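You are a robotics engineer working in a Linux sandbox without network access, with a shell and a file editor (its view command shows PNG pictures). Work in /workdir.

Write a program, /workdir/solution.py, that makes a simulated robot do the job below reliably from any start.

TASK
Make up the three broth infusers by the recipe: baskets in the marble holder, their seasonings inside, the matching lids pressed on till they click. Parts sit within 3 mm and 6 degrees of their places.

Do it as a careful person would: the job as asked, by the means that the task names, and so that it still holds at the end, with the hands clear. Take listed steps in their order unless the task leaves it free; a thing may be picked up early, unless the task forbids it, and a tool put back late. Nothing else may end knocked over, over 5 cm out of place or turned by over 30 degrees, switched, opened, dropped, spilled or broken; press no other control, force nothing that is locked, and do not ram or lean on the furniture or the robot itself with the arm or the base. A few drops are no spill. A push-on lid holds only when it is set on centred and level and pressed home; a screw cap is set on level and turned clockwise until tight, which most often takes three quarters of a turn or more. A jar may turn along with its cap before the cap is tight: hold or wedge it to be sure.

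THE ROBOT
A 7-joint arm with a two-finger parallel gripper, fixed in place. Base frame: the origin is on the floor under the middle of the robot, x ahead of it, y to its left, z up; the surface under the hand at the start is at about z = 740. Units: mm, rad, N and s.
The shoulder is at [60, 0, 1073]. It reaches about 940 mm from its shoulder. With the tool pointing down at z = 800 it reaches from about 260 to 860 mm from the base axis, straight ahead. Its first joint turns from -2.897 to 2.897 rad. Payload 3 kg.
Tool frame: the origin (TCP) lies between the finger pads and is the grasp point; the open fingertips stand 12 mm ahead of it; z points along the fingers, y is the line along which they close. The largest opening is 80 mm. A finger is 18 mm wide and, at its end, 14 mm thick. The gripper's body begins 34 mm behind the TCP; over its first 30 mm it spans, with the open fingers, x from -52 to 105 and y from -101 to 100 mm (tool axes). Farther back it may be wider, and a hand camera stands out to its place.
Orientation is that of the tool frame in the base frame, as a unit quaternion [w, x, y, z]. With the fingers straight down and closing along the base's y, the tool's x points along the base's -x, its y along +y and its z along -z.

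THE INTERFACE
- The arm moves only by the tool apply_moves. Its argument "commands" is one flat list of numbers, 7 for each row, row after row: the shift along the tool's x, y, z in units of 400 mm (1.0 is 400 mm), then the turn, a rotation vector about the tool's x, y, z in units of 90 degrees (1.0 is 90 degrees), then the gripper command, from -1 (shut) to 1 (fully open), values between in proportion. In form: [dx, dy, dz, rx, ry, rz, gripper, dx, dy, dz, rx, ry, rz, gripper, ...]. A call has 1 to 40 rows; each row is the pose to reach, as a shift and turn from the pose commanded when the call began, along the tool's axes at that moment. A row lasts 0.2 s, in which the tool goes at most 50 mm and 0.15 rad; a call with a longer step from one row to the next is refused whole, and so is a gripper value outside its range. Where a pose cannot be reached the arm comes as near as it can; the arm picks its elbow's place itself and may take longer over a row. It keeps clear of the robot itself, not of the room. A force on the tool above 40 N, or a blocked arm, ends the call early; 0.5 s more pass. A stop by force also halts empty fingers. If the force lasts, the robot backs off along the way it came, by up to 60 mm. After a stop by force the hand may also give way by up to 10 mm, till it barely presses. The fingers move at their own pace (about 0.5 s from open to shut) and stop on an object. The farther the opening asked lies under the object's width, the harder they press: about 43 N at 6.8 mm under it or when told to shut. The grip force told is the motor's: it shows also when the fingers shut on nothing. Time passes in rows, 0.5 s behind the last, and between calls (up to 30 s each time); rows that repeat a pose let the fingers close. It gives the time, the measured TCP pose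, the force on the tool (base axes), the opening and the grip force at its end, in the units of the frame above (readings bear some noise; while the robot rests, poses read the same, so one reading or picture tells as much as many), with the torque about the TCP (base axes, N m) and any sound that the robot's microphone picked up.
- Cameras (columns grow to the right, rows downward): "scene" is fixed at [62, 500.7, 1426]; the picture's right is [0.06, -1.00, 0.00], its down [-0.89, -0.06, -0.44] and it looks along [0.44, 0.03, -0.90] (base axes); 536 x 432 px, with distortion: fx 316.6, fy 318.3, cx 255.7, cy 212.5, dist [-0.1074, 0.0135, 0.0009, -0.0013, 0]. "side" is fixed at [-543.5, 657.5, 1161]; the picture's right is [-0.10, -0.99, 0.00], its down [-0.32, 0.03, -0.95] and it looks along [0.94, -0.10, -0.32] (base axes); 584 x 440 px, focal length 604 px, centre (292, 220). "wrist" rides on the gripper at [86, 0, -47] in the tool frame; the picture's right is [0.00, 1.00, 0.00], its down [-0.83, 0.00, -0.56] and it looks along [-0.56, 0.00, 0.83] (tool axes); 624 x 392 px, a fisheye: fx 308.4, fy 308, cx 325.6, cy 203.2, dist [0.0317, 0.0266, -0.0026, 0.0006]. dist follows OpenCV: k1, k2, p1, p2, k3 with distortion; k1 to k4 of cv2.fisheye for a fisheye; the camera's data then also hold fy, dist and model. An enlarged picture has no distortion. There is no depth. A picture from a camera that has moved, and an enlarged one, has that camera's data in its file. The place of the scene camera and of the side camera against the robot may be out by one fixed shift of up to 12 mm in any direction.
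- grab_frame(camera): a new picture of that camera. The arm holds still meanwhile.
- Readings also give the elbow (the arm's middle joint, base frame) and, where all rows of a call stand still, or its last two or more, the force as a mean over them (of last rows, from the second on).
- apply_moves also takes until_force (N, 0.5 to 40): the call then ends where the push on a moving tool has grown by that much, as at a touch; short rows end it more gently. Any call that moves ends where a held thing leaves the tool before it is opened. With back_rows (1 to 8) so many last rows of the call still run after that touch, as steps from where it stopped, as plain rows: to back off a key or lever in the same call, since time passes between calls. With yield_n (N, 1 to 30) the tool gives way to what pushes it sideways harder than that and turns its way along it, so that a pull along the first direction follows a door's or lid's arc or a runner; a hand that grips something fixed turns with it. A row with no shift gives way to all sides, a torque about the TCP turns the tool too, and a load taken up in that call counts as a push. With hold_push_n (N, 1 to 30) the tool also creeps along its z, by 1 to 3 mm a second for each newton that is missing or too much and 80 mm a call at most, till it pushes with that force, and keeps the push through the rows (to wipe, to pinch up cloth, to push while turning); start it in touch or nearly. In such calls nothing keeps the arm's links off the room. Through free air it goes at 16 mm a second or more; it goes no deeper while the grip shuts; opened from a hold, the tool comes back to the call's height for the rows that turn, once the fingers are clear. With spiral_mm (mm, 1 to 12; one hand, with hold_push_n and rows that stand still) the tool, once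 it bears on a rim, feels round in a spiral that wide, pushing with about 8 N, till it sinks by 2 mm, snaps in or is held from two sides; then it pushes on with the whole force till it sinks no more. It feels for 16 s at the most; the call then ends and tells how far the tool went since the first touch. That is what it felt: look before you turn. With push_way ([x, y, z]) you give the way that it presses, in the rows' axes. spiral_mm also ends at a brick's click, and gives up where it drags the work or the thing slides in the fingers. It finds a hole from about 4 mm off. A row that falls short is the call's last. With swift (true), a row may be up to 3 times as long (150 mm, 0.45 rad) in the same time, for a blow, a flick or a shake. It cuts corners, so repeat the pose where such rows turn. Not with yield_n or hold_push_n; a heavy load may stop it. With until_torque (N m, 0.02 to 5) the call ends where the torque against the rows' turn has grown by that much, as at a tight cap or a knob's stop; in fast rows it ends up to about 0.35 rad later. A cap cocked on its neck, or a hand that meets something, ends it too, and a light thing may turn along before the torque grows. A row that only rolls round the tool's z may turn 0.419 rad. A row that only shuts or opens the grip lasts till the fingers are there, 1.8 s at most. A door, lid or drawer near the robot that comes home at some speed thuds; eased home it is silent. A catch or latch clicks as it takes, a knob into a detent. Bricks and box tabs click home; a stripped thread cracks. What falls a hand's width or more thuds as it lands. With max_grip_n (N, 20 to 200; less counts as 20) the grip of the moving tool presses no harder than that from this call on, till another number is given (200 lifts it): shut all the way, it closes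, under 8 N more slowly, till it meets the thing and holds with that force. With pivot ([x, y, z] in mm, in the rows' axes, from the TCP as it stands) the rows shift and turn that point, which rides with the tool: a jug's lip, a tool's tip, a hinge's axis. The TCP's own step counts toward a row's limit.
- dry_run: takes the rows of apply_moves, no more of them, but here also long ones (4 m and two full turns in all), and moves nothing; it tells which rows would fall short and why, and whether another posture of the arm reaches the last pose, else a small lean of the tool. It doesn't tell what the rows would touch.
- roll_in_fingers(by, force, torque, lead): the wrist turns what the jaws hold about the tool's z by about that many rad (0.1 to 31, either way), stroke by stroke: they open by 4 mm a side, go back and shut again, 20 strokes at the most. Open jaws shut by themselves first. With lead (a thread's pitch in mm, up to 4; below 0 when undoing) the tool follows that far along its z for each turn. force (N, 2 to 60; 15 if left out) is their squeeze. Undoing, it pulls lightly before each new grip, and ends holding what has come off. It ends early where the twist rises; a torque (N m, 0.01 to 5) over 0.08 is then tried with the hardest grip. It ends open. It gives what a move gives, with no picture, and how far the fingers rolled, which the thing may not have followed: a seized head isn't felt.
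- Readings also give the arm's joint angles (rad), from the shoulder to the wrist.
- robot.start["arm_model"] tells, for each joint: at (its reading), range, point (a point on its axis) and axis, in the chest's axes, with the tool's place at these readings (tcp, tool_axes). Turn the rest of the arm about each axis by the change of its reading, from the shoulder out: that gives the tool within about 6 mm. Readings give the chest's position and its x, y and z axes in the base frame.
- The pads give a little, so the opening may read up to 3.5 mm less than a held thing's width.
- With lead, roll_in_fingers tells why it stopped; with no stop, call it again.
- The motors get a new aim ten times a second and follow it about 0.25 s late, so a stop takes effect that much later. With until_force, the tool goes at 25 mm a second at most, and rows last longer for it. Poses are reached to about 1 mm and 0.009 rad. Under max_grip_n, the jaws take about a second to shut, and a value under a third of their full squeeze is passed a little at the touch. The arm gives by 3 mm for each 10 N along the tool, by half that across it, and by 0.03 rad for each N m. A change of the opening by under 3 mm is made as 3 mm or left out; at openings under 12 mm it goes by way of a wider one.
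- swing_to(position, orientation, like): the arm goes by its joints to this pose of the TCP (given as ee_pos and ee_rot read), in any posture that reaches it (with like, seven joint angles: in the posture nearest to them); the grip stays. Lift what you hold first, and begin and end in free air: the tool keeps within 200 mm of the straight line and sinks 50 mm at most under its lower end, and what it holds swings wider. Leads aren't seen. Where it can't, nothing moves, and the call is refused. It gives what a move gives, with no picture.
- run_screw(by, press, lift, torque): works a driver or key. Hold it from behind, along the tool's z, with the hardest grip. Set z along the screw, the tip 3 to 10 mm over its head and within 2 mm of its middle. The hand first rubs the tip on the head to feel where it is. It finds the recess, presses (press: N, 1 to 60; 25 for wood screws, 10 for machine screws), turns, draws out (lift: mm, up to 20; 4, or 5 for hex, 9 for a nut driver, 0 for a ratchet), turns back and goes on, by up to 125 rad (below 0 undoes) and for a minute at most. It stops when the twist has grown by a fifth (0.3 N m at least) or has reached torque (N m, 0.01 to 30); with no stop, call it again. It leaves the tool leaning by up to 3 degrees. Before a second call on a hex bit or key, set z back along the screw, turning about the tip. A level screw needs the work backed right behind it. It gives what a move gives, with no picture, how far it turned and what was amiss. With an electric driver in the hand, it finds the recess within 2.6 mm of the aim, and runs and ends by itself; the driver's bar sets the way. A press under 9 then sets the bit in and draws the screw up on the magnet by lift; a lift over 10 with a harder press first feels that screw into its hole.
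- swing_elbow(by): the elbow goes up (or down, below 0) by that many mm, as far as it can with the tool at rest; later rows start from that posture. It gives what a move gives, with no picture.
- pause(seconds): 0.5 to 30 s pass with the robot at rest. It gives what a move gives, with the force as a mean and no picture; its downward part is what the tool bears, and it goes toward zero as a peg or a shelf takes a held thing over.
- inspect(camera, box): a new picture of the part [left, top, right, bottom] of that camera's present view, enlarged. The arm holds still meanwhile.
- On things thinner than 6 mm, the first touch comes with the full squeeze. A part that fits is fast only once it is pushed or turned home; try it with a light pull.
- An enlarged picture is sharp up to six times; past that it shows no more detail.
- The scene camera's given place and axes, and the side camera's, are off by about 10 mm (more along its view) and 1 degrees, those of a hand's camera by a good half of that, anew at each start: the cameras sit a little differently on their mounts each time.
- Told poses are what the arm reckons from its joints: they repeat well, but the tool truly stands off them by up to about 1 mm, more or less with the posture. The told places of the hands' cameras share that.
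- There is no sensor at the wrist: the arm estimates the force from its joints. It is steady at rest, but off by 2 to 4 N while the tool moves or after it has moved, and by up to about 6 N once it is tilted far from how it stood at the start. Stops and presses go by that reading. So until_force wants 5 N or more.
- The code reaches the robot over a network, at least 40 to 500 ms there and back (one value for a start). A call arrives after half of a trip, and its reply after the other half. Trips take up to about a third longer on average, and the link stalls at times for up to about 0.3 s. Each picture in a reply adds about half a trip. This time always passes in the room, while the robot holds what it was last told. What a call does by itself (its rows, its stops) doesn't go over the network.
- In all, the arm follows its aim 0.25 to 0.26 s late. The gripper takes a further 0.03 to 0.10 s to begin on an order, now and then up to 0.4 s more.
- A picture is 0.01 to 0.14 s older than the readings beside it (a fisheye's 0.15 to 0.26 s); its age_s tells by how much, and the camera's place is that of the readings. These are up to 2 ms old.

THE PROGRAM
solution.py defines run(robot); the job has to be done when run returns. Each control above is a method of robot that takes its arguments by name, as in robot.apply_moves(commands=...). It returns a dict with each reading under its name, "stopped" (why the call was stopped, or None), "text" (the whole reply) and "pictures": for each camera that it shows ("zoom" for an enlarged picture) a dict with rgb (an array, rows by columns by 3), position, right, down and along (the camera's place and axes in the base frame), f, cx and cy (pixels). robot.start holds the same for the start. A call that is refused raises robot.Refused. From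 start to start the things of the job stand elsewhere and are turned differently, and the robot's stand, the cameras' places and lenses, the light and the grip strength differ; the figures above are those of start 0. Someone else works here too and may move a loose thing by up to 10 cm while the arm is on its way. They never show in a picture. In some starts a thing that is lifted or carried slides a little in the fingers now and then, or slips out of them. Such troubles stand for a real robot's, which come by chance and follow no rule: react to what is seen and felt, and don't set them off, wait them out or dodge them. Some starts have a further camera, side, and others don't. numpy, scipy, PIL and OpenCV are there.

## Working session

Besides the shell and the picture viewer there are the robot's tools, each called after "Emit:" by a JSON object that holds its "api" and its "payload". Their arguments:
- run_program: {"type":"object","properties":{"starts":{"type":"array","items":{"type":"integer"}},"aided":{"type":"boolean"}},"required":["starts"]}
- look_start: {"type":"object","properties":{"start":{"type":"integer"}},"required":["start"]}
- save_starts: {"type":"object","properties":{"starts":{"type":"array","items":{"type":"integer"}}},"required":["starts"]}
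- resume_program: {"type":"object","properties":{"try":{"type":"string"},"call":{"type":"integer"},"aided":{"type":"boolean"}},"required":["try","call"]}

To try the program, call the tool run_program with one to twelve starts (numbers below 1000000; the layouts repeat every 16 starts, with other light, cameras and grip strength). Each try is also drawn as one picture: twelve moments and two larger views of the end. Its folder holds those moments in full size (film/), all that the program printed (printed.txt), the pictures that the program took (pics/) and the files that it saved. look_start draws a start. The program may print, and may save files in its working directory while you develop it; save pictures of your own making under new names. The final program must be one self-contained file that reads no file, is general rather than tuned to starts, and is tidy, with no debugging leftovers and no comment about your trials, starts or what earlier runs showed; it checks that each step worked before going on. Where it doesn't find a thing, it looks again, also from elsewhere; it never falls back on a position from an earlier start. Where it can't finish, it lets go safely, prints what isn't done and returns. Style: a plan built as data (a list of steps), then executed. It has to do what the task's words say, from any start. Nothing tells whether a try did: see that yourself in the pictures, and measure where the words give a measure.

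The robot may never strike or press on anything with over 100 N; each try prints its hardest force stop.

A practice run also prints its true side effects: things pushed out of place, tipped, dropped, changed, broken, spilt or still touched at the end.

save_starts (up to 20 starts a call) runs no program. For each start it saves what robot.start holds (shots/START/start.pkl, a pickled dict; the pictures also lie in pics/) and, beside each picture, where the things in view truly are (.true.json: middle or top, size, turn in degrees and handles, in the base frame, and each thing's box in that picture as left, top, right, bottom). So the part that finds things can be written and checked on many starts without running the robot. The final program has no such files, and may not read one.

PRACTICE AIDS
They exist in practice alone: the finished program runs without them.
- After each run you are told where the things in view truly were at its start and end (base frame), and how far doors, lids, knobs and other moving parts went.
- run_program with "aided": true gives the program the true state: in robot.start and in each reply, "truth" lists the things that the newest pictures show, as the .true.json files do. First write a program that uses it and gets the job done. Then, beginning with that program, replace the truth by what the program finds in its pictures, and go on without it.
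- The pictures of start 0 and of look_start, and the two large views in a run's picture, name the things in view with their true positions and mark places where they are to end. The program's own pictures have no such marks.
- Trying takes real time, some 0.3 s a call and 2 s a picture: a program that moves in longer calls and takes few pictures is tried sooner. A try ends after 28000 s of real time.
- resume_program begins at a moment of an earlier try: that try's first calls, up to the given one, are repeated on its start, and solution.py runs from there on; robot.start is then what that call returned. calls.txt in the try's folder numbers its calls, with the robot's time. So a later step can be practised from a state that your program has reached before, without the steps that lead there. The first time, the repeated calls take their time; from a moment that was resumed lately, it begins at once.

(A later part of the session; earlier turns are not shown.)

View /workdir/v/m0.png

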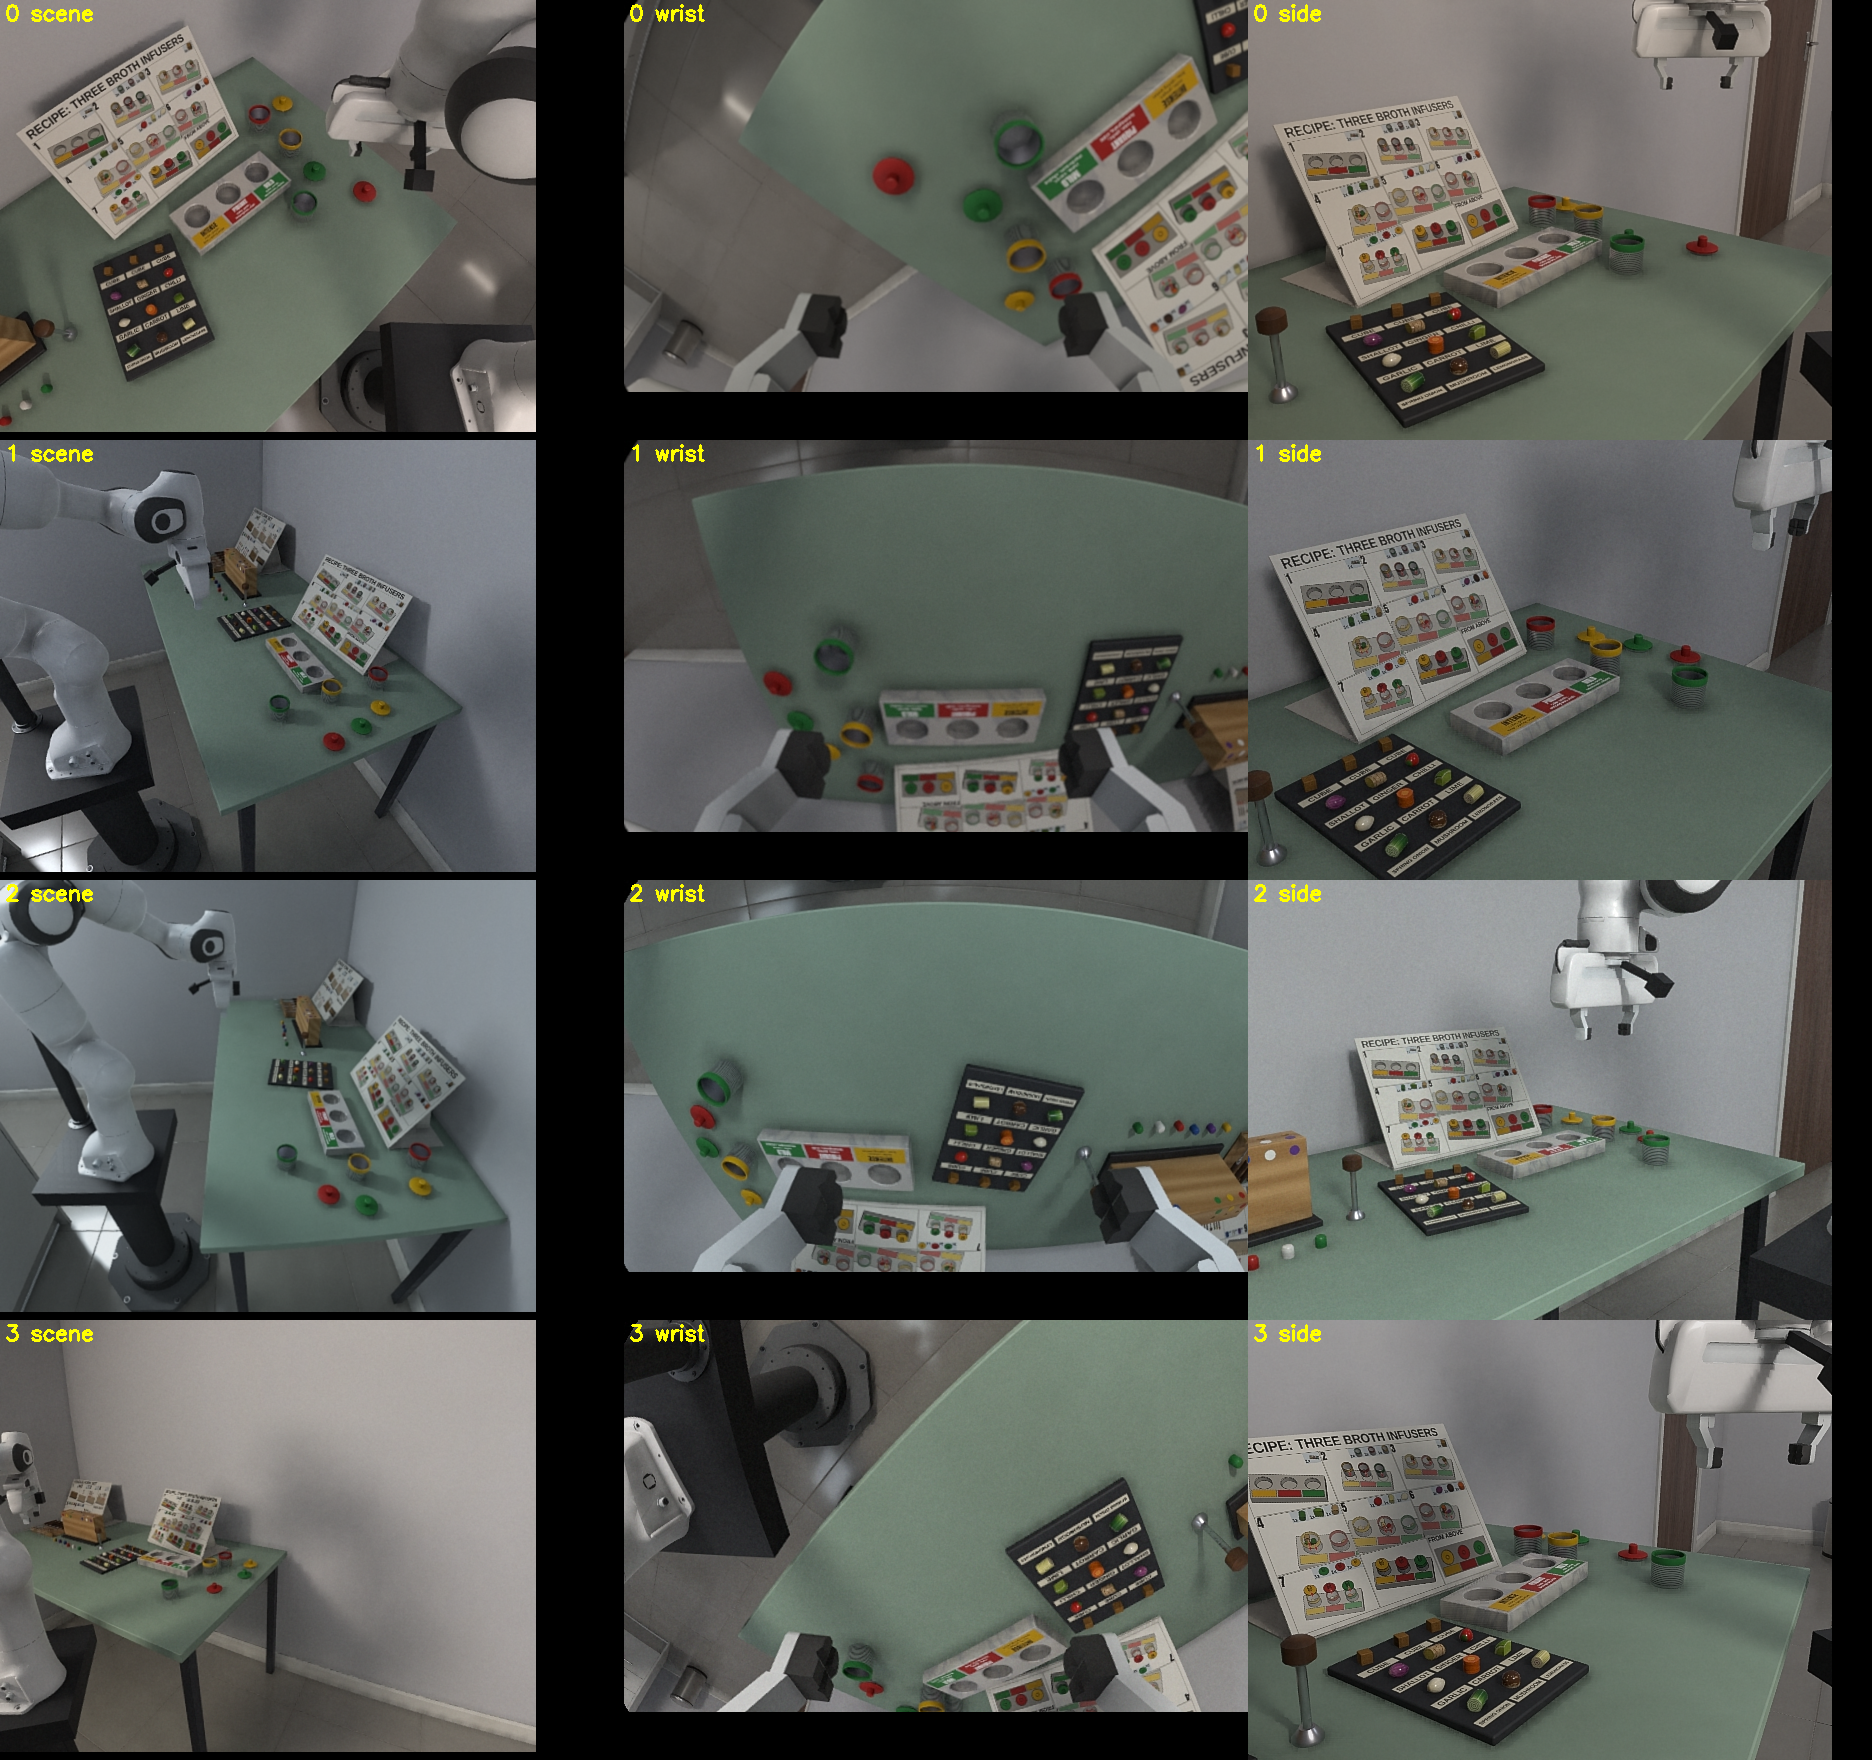

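View /workdir/v/m1.png

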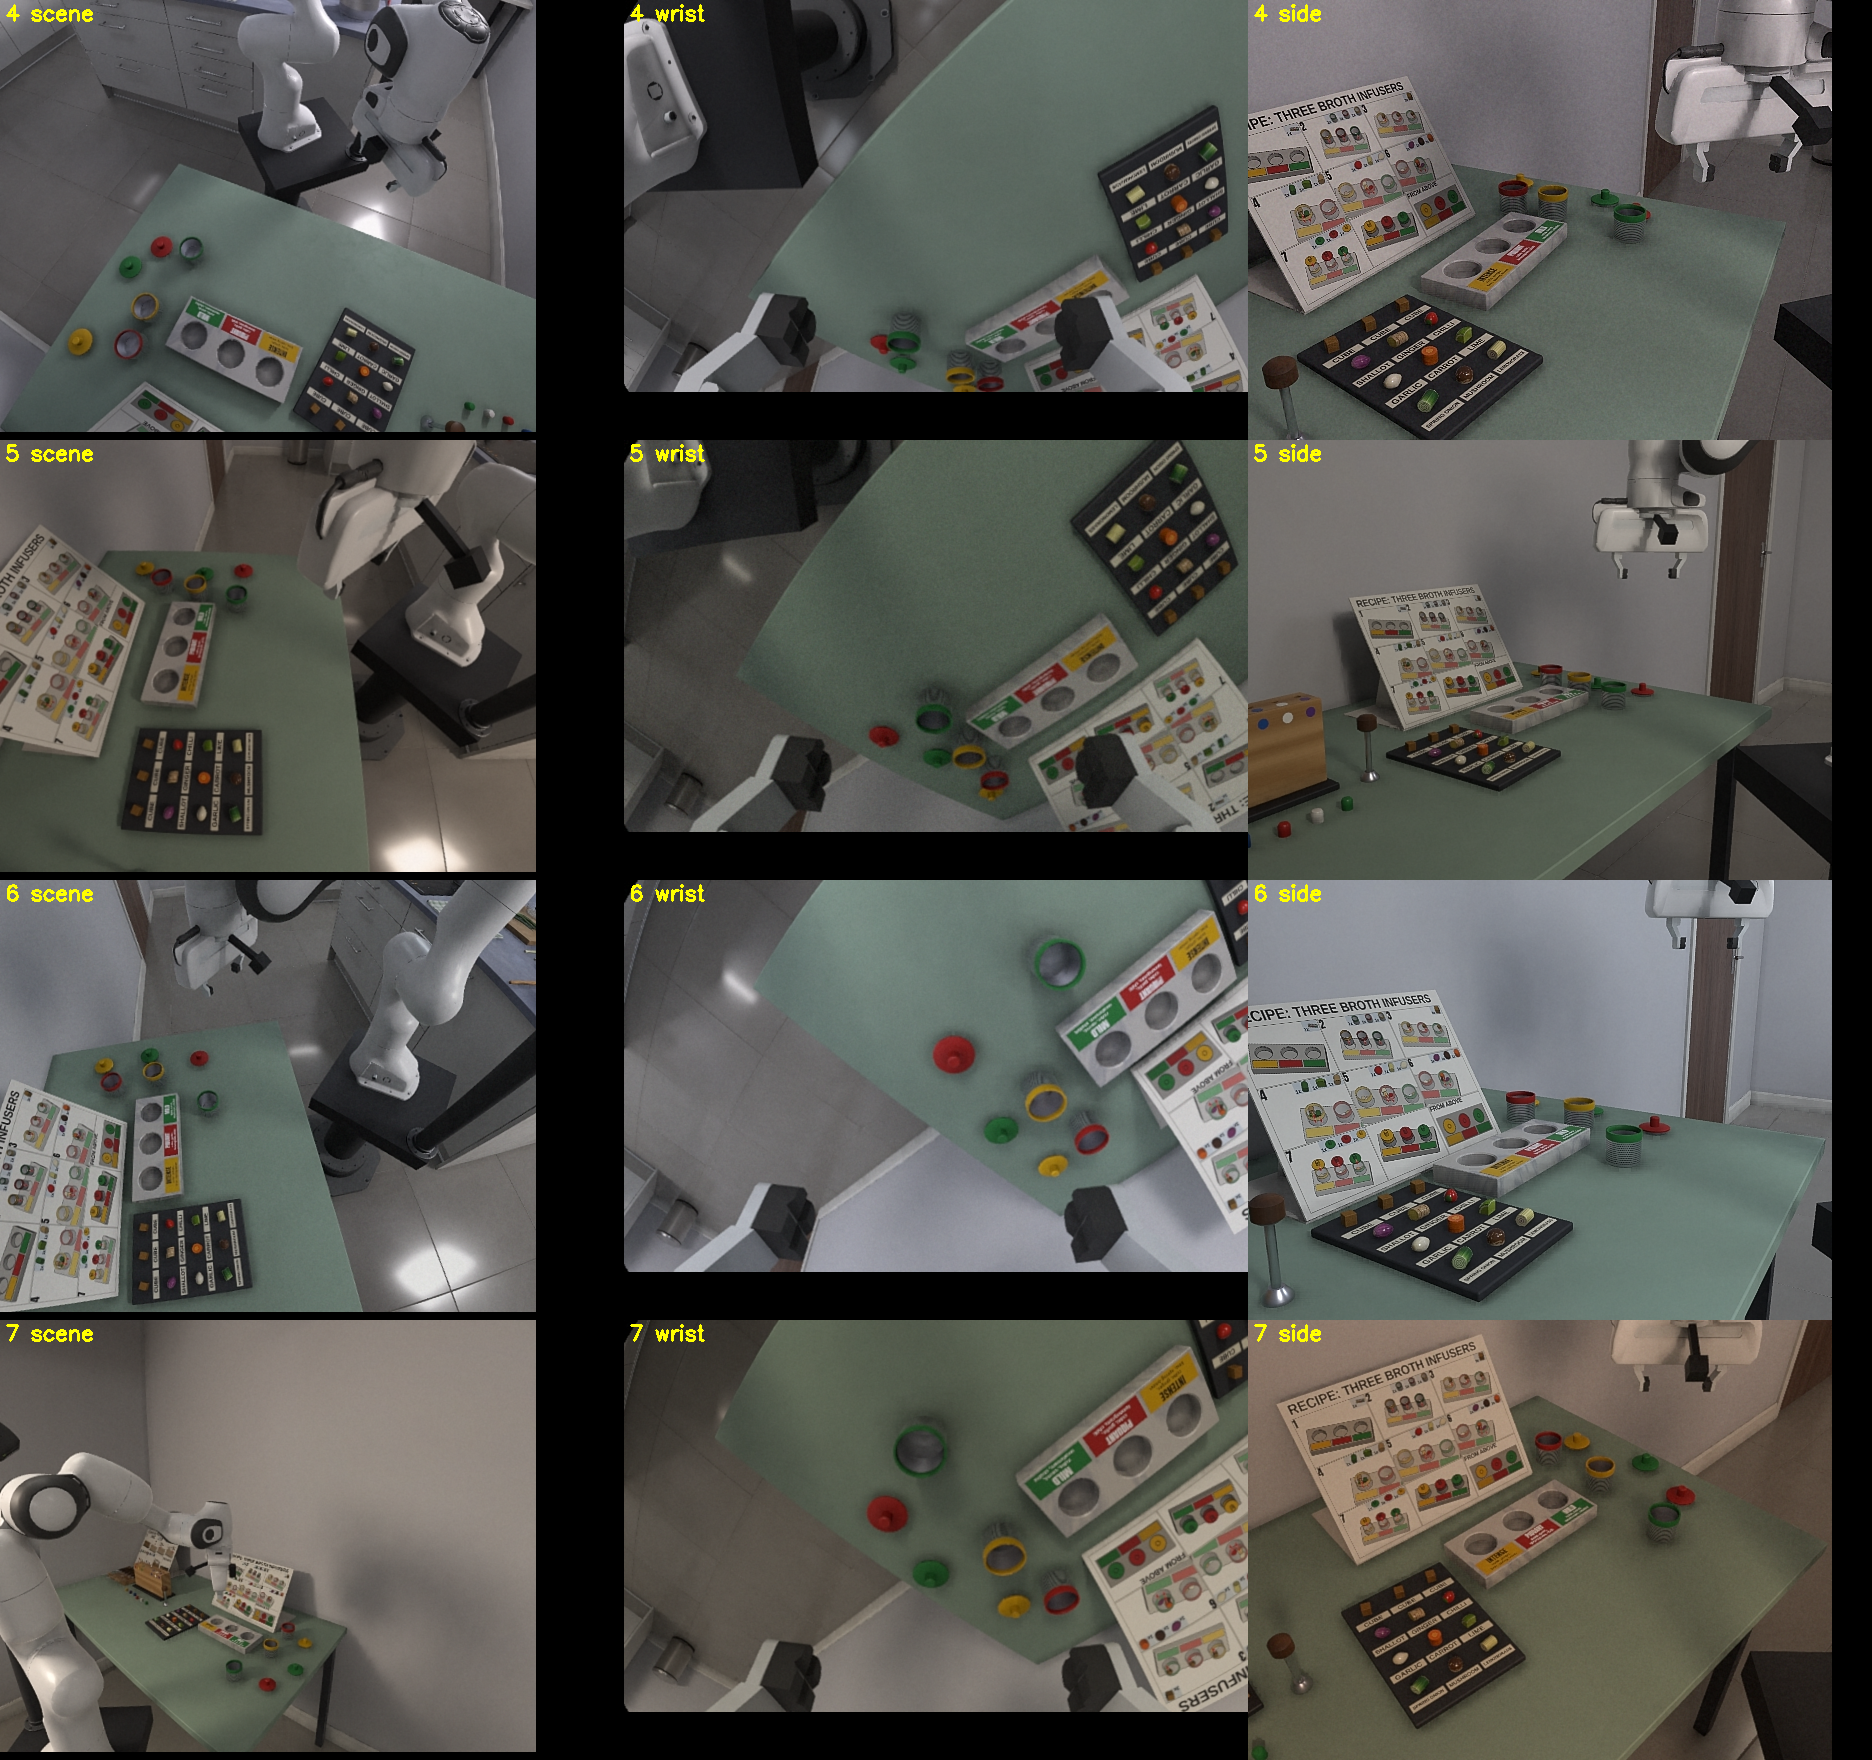

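View /workdir/v/m2.png

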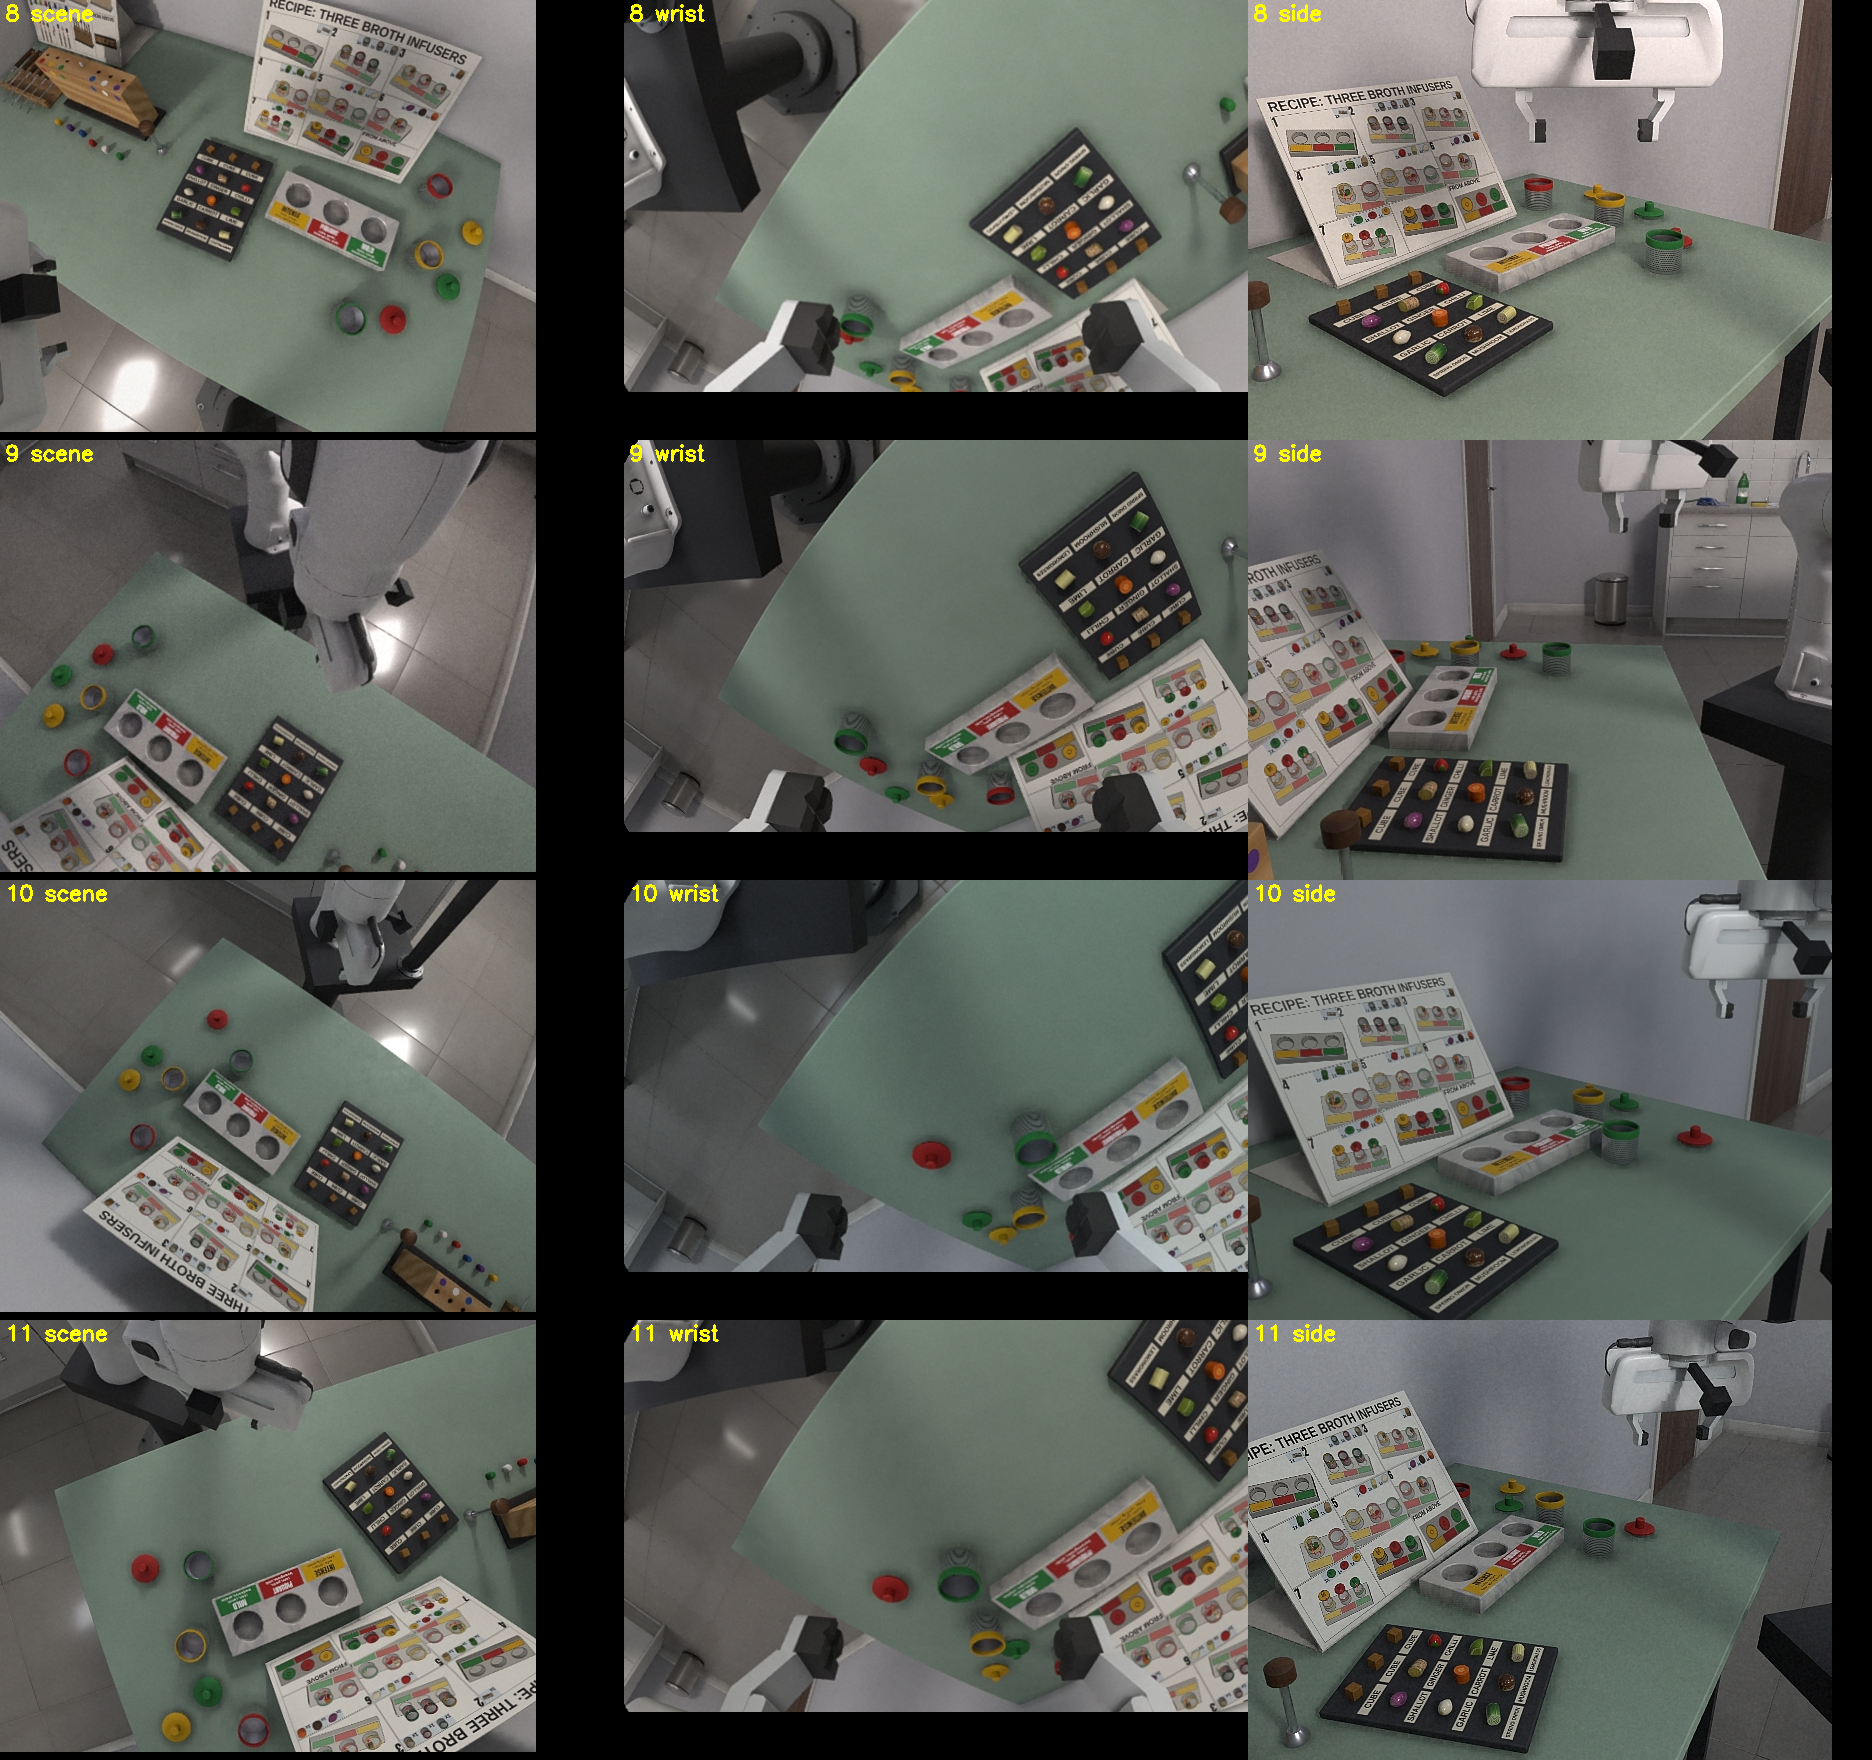

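View /workdir/v/m3.png

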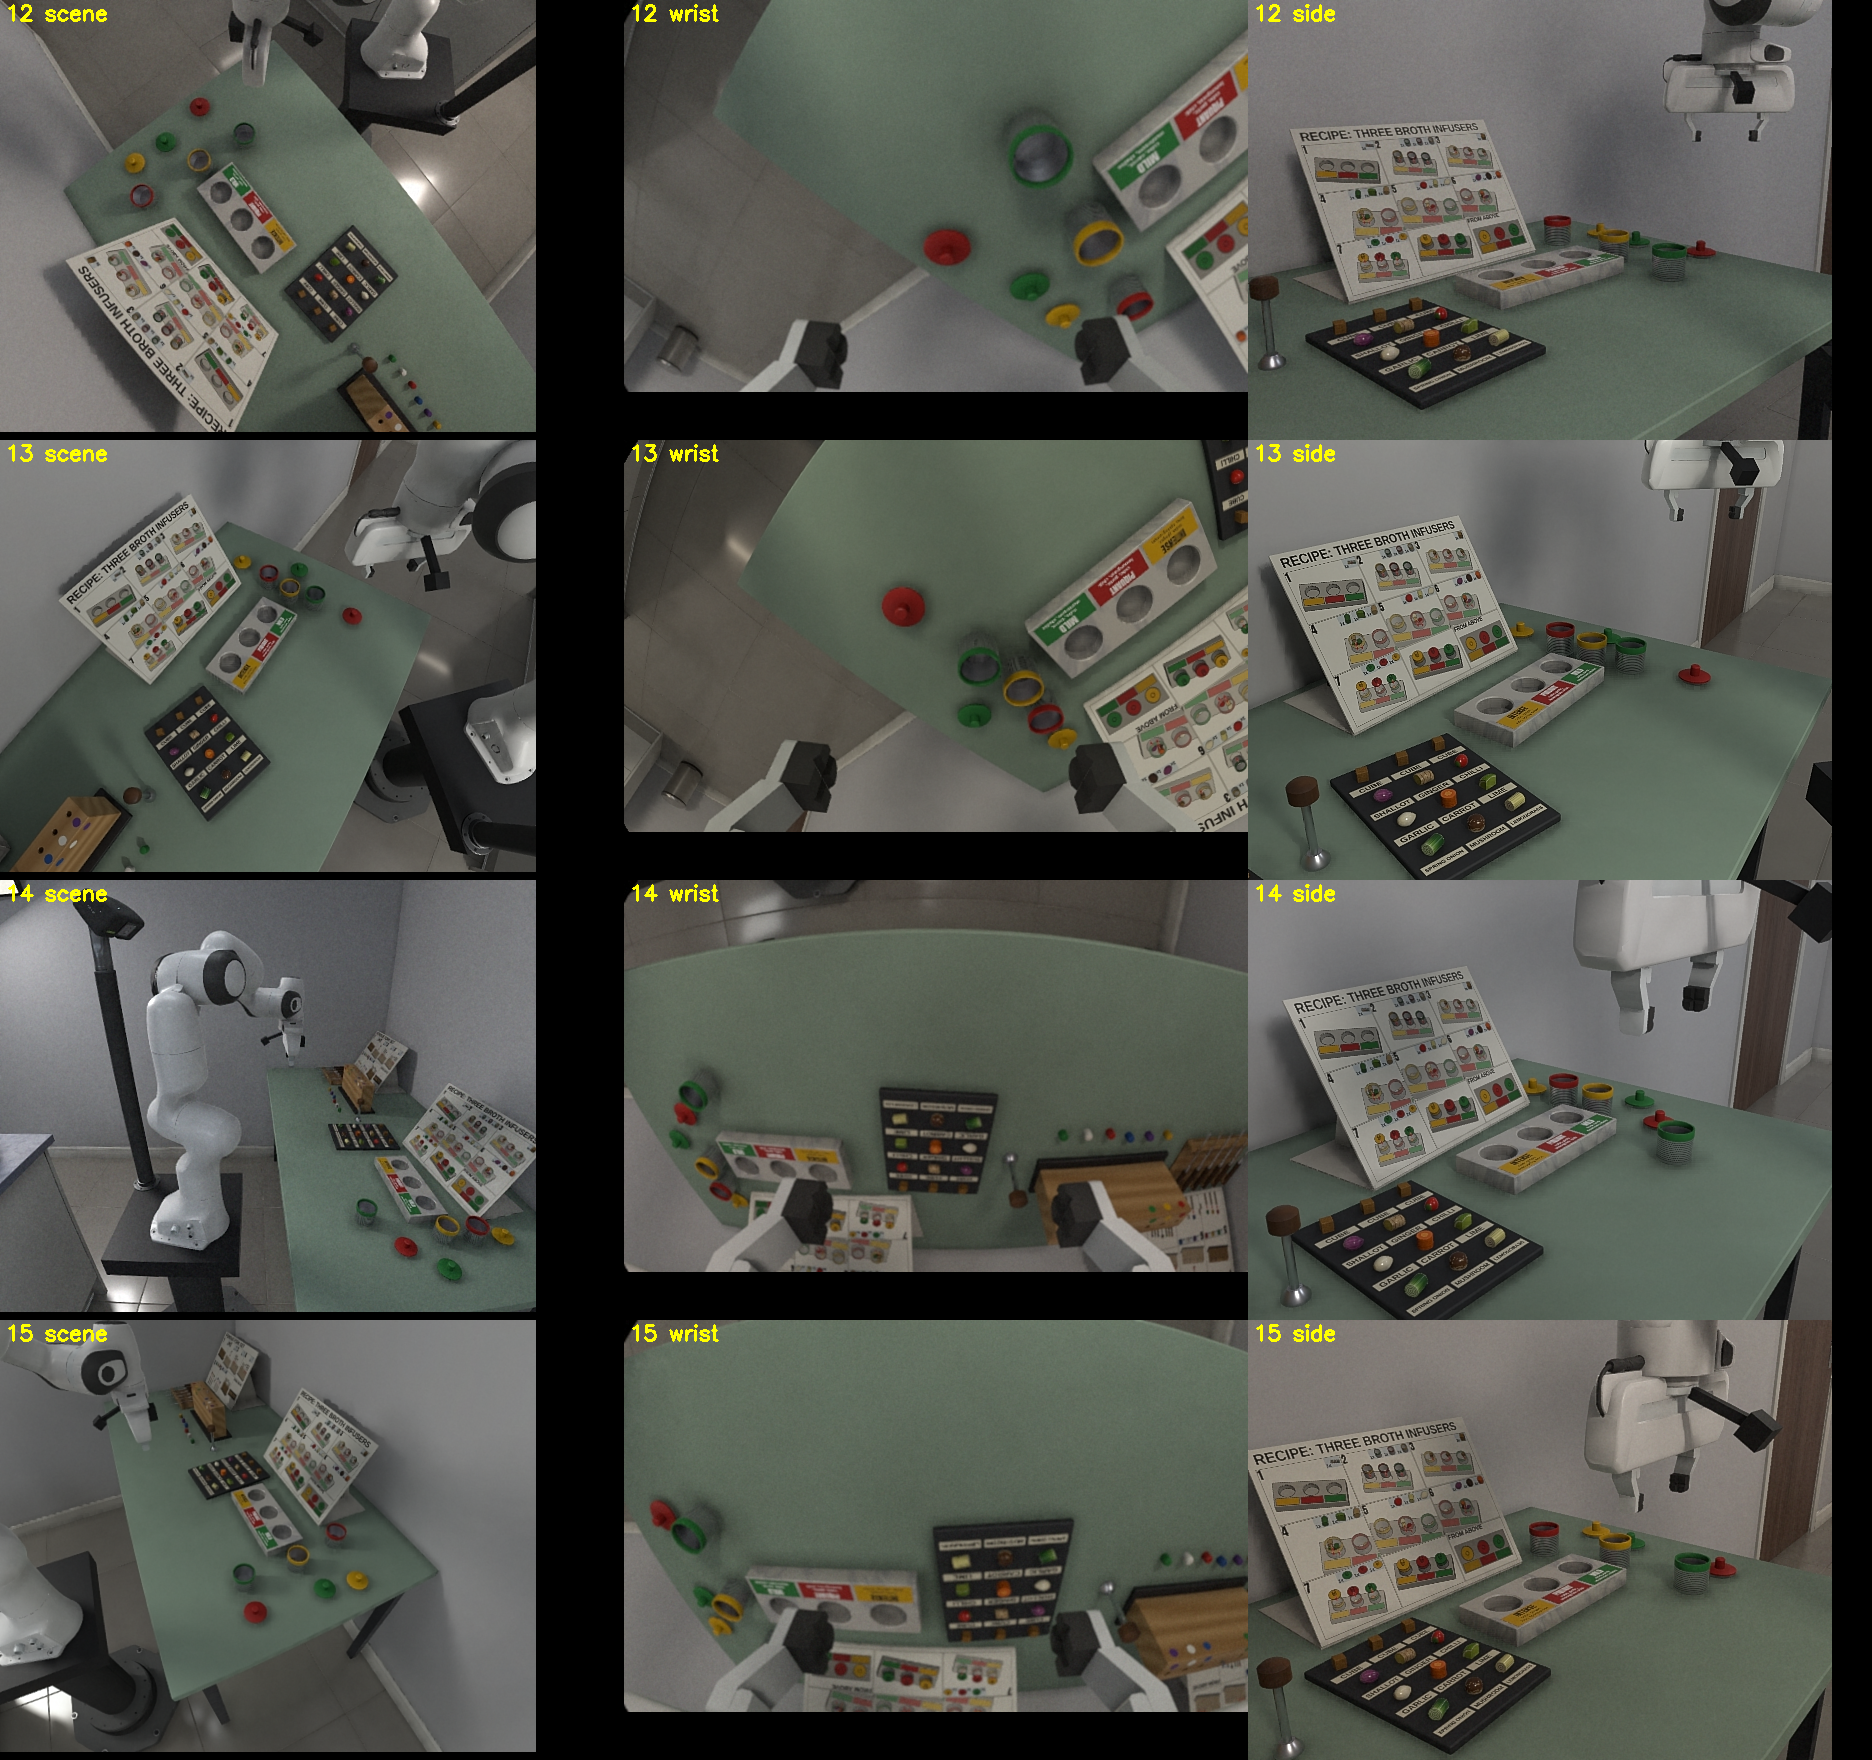

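```bash
cd /workdir; cat > solution.py <<'E'
import numpy as np, cv2
def run(robot):
    print(robot.start.keys())
    for t in robot.start.get('truth',[]): print(t)
    for i,box in enumerate([[20,90,280,310],[30,120,130,200],[110,110,210,190],[170,100,270,180],[50,170,150,250],[120,160,220,240],[180,150,280,230],[80,220,180,300],[150,200,280,280],[190,220,360,310],[70,290,300,430]]):
        r=robot.inspect(camera='side',box=box)
        p=r['pictures']['zoom']
        print({k:(v if k!='rgb' else v.shape) for k,v in p.items()}, r['time'], list(r['pictures']))
    print(r['text'])
    r=robot.inspect(camera='wrist',box=[400,50,600,240])
    p=r['pictures']['zoom']
    print({k:(v if k!='rgb' else v.shape) for k,v in p.items()}, r['time'])
    r=robot.grab_frame(camera='wrist')
    print(r['text'], list(r['pictures']))
    r=robot.apply_moves(commands=[0,0,0.05,0,0,0,1])
    print(r['text'], list(r['pictures']), list(r))
    print([m for m in dir(robot) if not m.startswith('_')])
E
python3 - <<'E'
import json,glob
for s in range(16):
    th={}
    for f in glob.glob(f'/workdir/shots/{s}/pics/*.true.json'):
        for t in json.load(open(f))['things']:
            th[(t['name'],tuple(t['centre']))]=t
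    print(s,len(th),[(k[0].replace(' infuser ','-'),k[1][:2]) for k in sorted(th) if 'infuser' in k[0] or 'holder' in k[0] or 'carrot' in k[0]])
    if s==0: print(set(k[0] for k in th))
E
```

```text
0 16 [('carrot chunk', (154.0, 723.0)), ('green-basket', (412.0, 410.0)), ('red-basket', (674.0, 530.0)), ('yellow-basket', (595.0, 444.0)), ('yellow-lid', (761.0, 466.0))]
{'ginger chunk', 'red cherry pepper', 'red infuser basket', 'small peeled clove', 'bouillon cube', 'carrot chunk', 'yellow infuser lid', 'spring onion chunk', 'lime chunk', 'yellow infuser basket', 'green infuser basket', 'mushroom cap', 'lemongrass chunk', 'small shallot'}
1 16 [('carrot chunk', (653.0, 418.0)), ('green-basket', (545.0, -81.0)), ('red-basket', (896.0, -90.0)), ('yellow-basket', (722.0, -82.0)), ('yellow-lid', (838.0, -185.0))]
2 16 [('carrot chunk', (635.0, 410.0)), ('green-basket', (528.0, -55.0)), ('red-basket', (917.0, -81.0)), ('yellow-basket', (723.0, -107.0)), ('yellow-lid', (888.0, -169.0))]
3 16 [('carrot chunk', (165.0, 714.0)), ('green-basket', (410.0, 317.0)), ('red-basket', (654.0, 502.0)), ('yellow-basket', (578.0, 454.0)), ('yellow-lid', (756.0, 463.0))]
4 16 [('carrot chunk', (176.0, 737.0)), ('green-basket', (448.0, 330.0)), ('red-basket', (638.0, 498.0)), ('yellow-basket', (586.0, 431.0)), ('yellow-lid', (764.0, 447.0))]
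5 16 [('carrot chunk', (153.0, 705.0)), ('green-basket', (454.0, 385.0)), ('red-basket', (651.0, 503.0)), ('yellow-basket', (561.0, 446.0)), ('yellow-lid', (775.0, 513.0))]
6 16 [('carrot chunk', (178.0, 707.0)), ('green-basket', (383.0, 414.0)), ('red-basket', (660.0, 528.0)), ('yellow-basket', (581.0, 429.0)), ('yellow-lid', (768.0, 494.0))]
7 16 [('carrot chunk', (166.0, 706.0)), ('green-basket', (433.0, 318.0)), ('red-basket', (681.0, 537.0)), ('yellow-basket', (585.0, 428.0)), ('yellow-lid', (739.0, 471.0))]
8 16 [('carrot chunk', (178.0, 710.0)), ('green-basket', (369.0, 379.0)), ('red-basket', (695.0, 565.0)), ('yellow-basket', (584.0, 434.0)), ('yellow-lid', (756.0, 434.0))]
9 16 [('carrot chunk', (160.0, 708.0)), ('green-basket', (447.0, 313.0)), ('red-basket', (623.0, 592.0)), ('yellow-basket', (580.0, 448.0)), ('yellow-lid', (714.0, 466.0))]
10 16 [('carrot chunk', (147.0, 708.0)), ('green-basket', (406.0, 433.0)), ('red-basket', (668.0, 590.0)), ('yellow-basket', (581.0, 457.0)), ('yellow-lid', (712.0, 432.0))]
11 16 [('carrot chunk', (127.0, 693.0)), ('green-basket', (430.0, 389.0)), ('red-basket', (673.0, 613.0)), ('yellow-basket', (575.0, 439.0)), ('yellow-lid', (749.0, 475.0))]
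12 16 [('carrot chunk', (130.0, 709.0)), ('green-basket', (458.0, 362.0)), ('red-basket', (703.0, 563.0)), ('yellow-basket', (566.0, 451.0)), ('yellow-lid', (763.0, 468.0))]
13 16 [('carrot chunk', (153.0, 741.0)), ('green-basket', (527.0, 373.0)), ('red-basket', (637.0, 488.0)), ('yellow-basket', (568.0, 440.0)), ('yellow-lid', (741.0, 555.0))]
14 16 [('carrot chunk', (646.0, 427.0)), ('green-basket', (526.0, -6.0)), ('red-basket', (814.0, -97.0)), ('yellow-basket', (728.0, -88.0)), ('yellow-lid', (905.0, -110.0))]
15 16 [('carrot chunk', (670.0, 380.0)), ('green-basket', (556.0, -85.0)), ('red-basket', (864.0, -63.0)), ('yellow-basket', (716.0, -92.0)), ('yellow-lid', (843.0, -212.0))]
```

Emit:
{"api": "run_program", "payload": {"starts": [0], "aided": true}}

```text
start 0: the program crashed; ended at 0 s after 1 calls; force stops 0; side effects: none; picture: runs/002_start0/film.png
truly, at the start (base frame, mm): yellow infuser basket middle [595.0, 444.0, 767.0], turned -42.0 degrees; bouillon cube middle [227.0, 835.0, 759.0], turned -78.0 degrees; ginger chunk middle [205.0, 753.0, 760.0], turned -65.0 degrees; lime chunk middle [184.0, 671.0, 761.0], turned -52.0 degrees; spring onion chunk middle [72.0, 744.0, 760.0], turned -39.0 degrees; red infuser basket middle [674.0, 530.0, 767.0], turned -40.0 degrees; bouillon cube middle [257.0, 784.0, 759.0], turned -76.0 degrees; small peeled clove middle [123.0, 774.0, 760.0], turned -63.0 degrees; lemongrass chunk middle [132.0, 641.0, 759.0], turned -50.0 degrees; red cherry pepper middle [236.0, 701.0, 760.0], turned -37.0 degrees; green infuser basket middle [412.0, 410.0, 767.0], turned -74.0 degrees; bouillon cube middle [288.0, 732.0, 759.0], turned -74.0 degrees; carrot chunk middle [154.0, 723.0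, 759.0], turned -61.0 degrees; mushroom cap middle [102.0, 692.0, 760.0], turned -48.0 degrees; small shallot middle [175.0, 805.0, 760.0], turned -85.0 degrees; yellow infuser lid middle [761.0, 466.0, 755.0], turned -21.0 degrees
truly, at the end (base frame, mm): yellow infuser basket middle [595.0, 444.0, 767.0], turned -42.0 degrees; bouillon cube middle [227.0, 835.0, 759.0], turned -78.0 degrees; ginger chunk middle [205.0, 753.0, 760.0], turned -65.0 degrees; lime chunk middle [184.0, 671.0, 761.0], turned -52.0 degrees; spring onion chunk middle [72.0, 744.0, 760.0], turned -39.0 degrees; red infuser basket middle [674.0, 530.0, 767.0], turned -40.0 degrees; bouillon cube middle [257.0, 784.0, 759.0], turned -76.0 degrees; small peeled clove middle [123.0, 774.0, 760.0], turned -63.0 degrees; lemongrass chunk middle [132.0, 641.0, 759.0], turned -50.0 degrees; red cherry pepper middle [236.0, 701.0, 760.0], turned -37.0 degrees; green infuser basket middle [412.0, 410.0, 767.0], turned -74.0 degrees; bouillon cube middle [288.0, 732.0, 759.0], turned -74.0 degrees; carrot chunk middle [154.0, 723.0, 759.0], turned -61.0 degrees; mushroom cap middle [102.0, 692.0, 760.0], turned -48.0 degrees; small shallot middle [175.0, 805.0, 760.0], turned -85.0 degrees; yellow infuser lid middle [761.0, 466.0, 755.0], turned -21.0 degrees
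67.0]}
{'name': 'ginger chunk', 'centre': [205.0, 753.0, 760.0], 'size': [22.0, 18.0, 15.0], 'yaw': -65.0, 'tilt': 1, 'foot_top_z': [752.0, 767.0]}
{'name': 'lime chunk', 'centre': [184.0, 671.0, 761.0], 'size': [18.0, 18.0, 17.0], 'yaw': -52.0, 'tilt': 0, 'foot_top_z': [752.0, 769.0]}
{'name': 'spring onion chunk', 'centre': [72.0, 744.0, 760.0], 'size': [22.0, 16.0, 15.0], 'yaw': -39.0, 'tilt': 0, 'foot_top_z': [752.0, 767.0]}
{'name': 'red infuser basket', 'centre': [674.0, 530.0, 767.0], 'size': [58.0, 58.0, 55.0], 'yaw': -40.0, 'tilt': 0, 'foot_top_z': [740.0, 795.0]}
{'name': 'bouillon cube', 'centre': [257.0, 784.0, 759.0], 'size': [15.0, 15.0, 15.0], 'yaw': -76.0, 'tilt': 0, 'foot_top_z': [752.0, 767.0]}
{'name': 'small peeled clove', 'centre': [123.0, 774.0, 760.0], 'size': [24.0, 17.0, 15.0], 'yaw': -63.0, 'tilt': 0, 'foot_top_z': [752.0, 767.0]}
{'name': 'lemongrass chunk', 'centre': [132.0, 641.0, 759.0], 'size': [22.0, 16.0, 15.0], 'yaw': -50.0, 'tilt': 0, 'foot_top_z': [752.0, 767.0]}
{'name': 'red cherry pepper', 'centre': [236.0, 701.0, 760.0], 'size': [22.0, 18.0, 17.0], 'yaw': -37.0, 'tilt': 0, 'foot_top_z': [752.0, 769.0]}
{'name': 'green infuser basket', 'centre': [412.0, 410.0, 767.0], 'size': [58.0, 58.0, 55.0], 'yaw': -74.0, 'tilt': 0, 'foot_top_z': [740.0, 795.0]}
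{'name': 'bouillon cube', 'centre': [288.0, 732.0, 759.0], 'size': [15.0, 15.0, 15.0], 'yaw': -74.0, 'tilt': 0, 'foot_top_z': [752.0, 767.0]}
{'name': 'carrot chunk', 'centre': [154.0, 723.0, 759.0], 'size': [20.0, 20.0, 15.0], 'yaw': -61.0, 'tilt': 0, 'foot_top_z': [752.0, 767.0]}
{'name': 'mushroom cap', 'centre': [102.0, 692.0, 760.0], 'size': [21.0, 21.0, 16.0], 'yaw': -48.0, 'tilt': 0, 'foot_top_z': [752.0, 767.0]}
{'name': 'small shallot', 'centre': [175.0, 805.0, 760.0], 'size': [24.0, 16.0, 16.0], 'yaw': -85.0, 'tilt': 0, 'foot_top_z': [752.0, 768.0]}
{'name': 'yellow infuser lid', 'centre': [761.0, 466.0, 755.0], 'size': [59.0, 59.0, 30.0], 'yaw': -21.0, 'tilt': 0, 'foot_top_z': [740.0, 770.0]}
Traceback (most recent call last):
  File "solution.py", line 8, in run
    print({k:(v if k!='rgb' else v.shape) for k,v in p.items()}, r['time'], list(r['pictures']))
                                                                 ~^^^^^^^^
KeyError: 'time'
```

```bash
cd /workdir; cat > solution.py <<'E'
import numpy as np, cv2
def run(robot):
    for i,box in enumerate([[20,90,280,310],[30,120,130,200],[110,110,210,190],[170,100,270,180],[50,170,150,250],[120,160,220,240],[180,150,280,230],[80,220,180,300],[150,200,280,280],[190,220,360,310],[70,290,300,430]]):
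        r=robot.inspect(camera='side',box=box)
    p=r['pictures']['zoom']
    print({k:(v if k!='rgb' else v.shape) for k,v in p.items()}, list(r), list(r['pictures']))
    print(r['text'])
    r=robot.inspect(camera='wrist',box=[400,50,600,240])
    p=r['pictures']['zoom']
    print({k:(v if k!='rgb' else v.shape) for k,v in p.items()})
    r=robot.grab_frame(camera='wrist')
    print(r['text'], list(r), list(r['pictures']))
    r=robot.apply_moves(commands=[0,0,0.05,0,0,0,1])
    print(r['text'], list(r['pictures']), list(r))
    print([m for m in dir(robot) if not m.startswith('_')])
E
```

```text
(no output)
```

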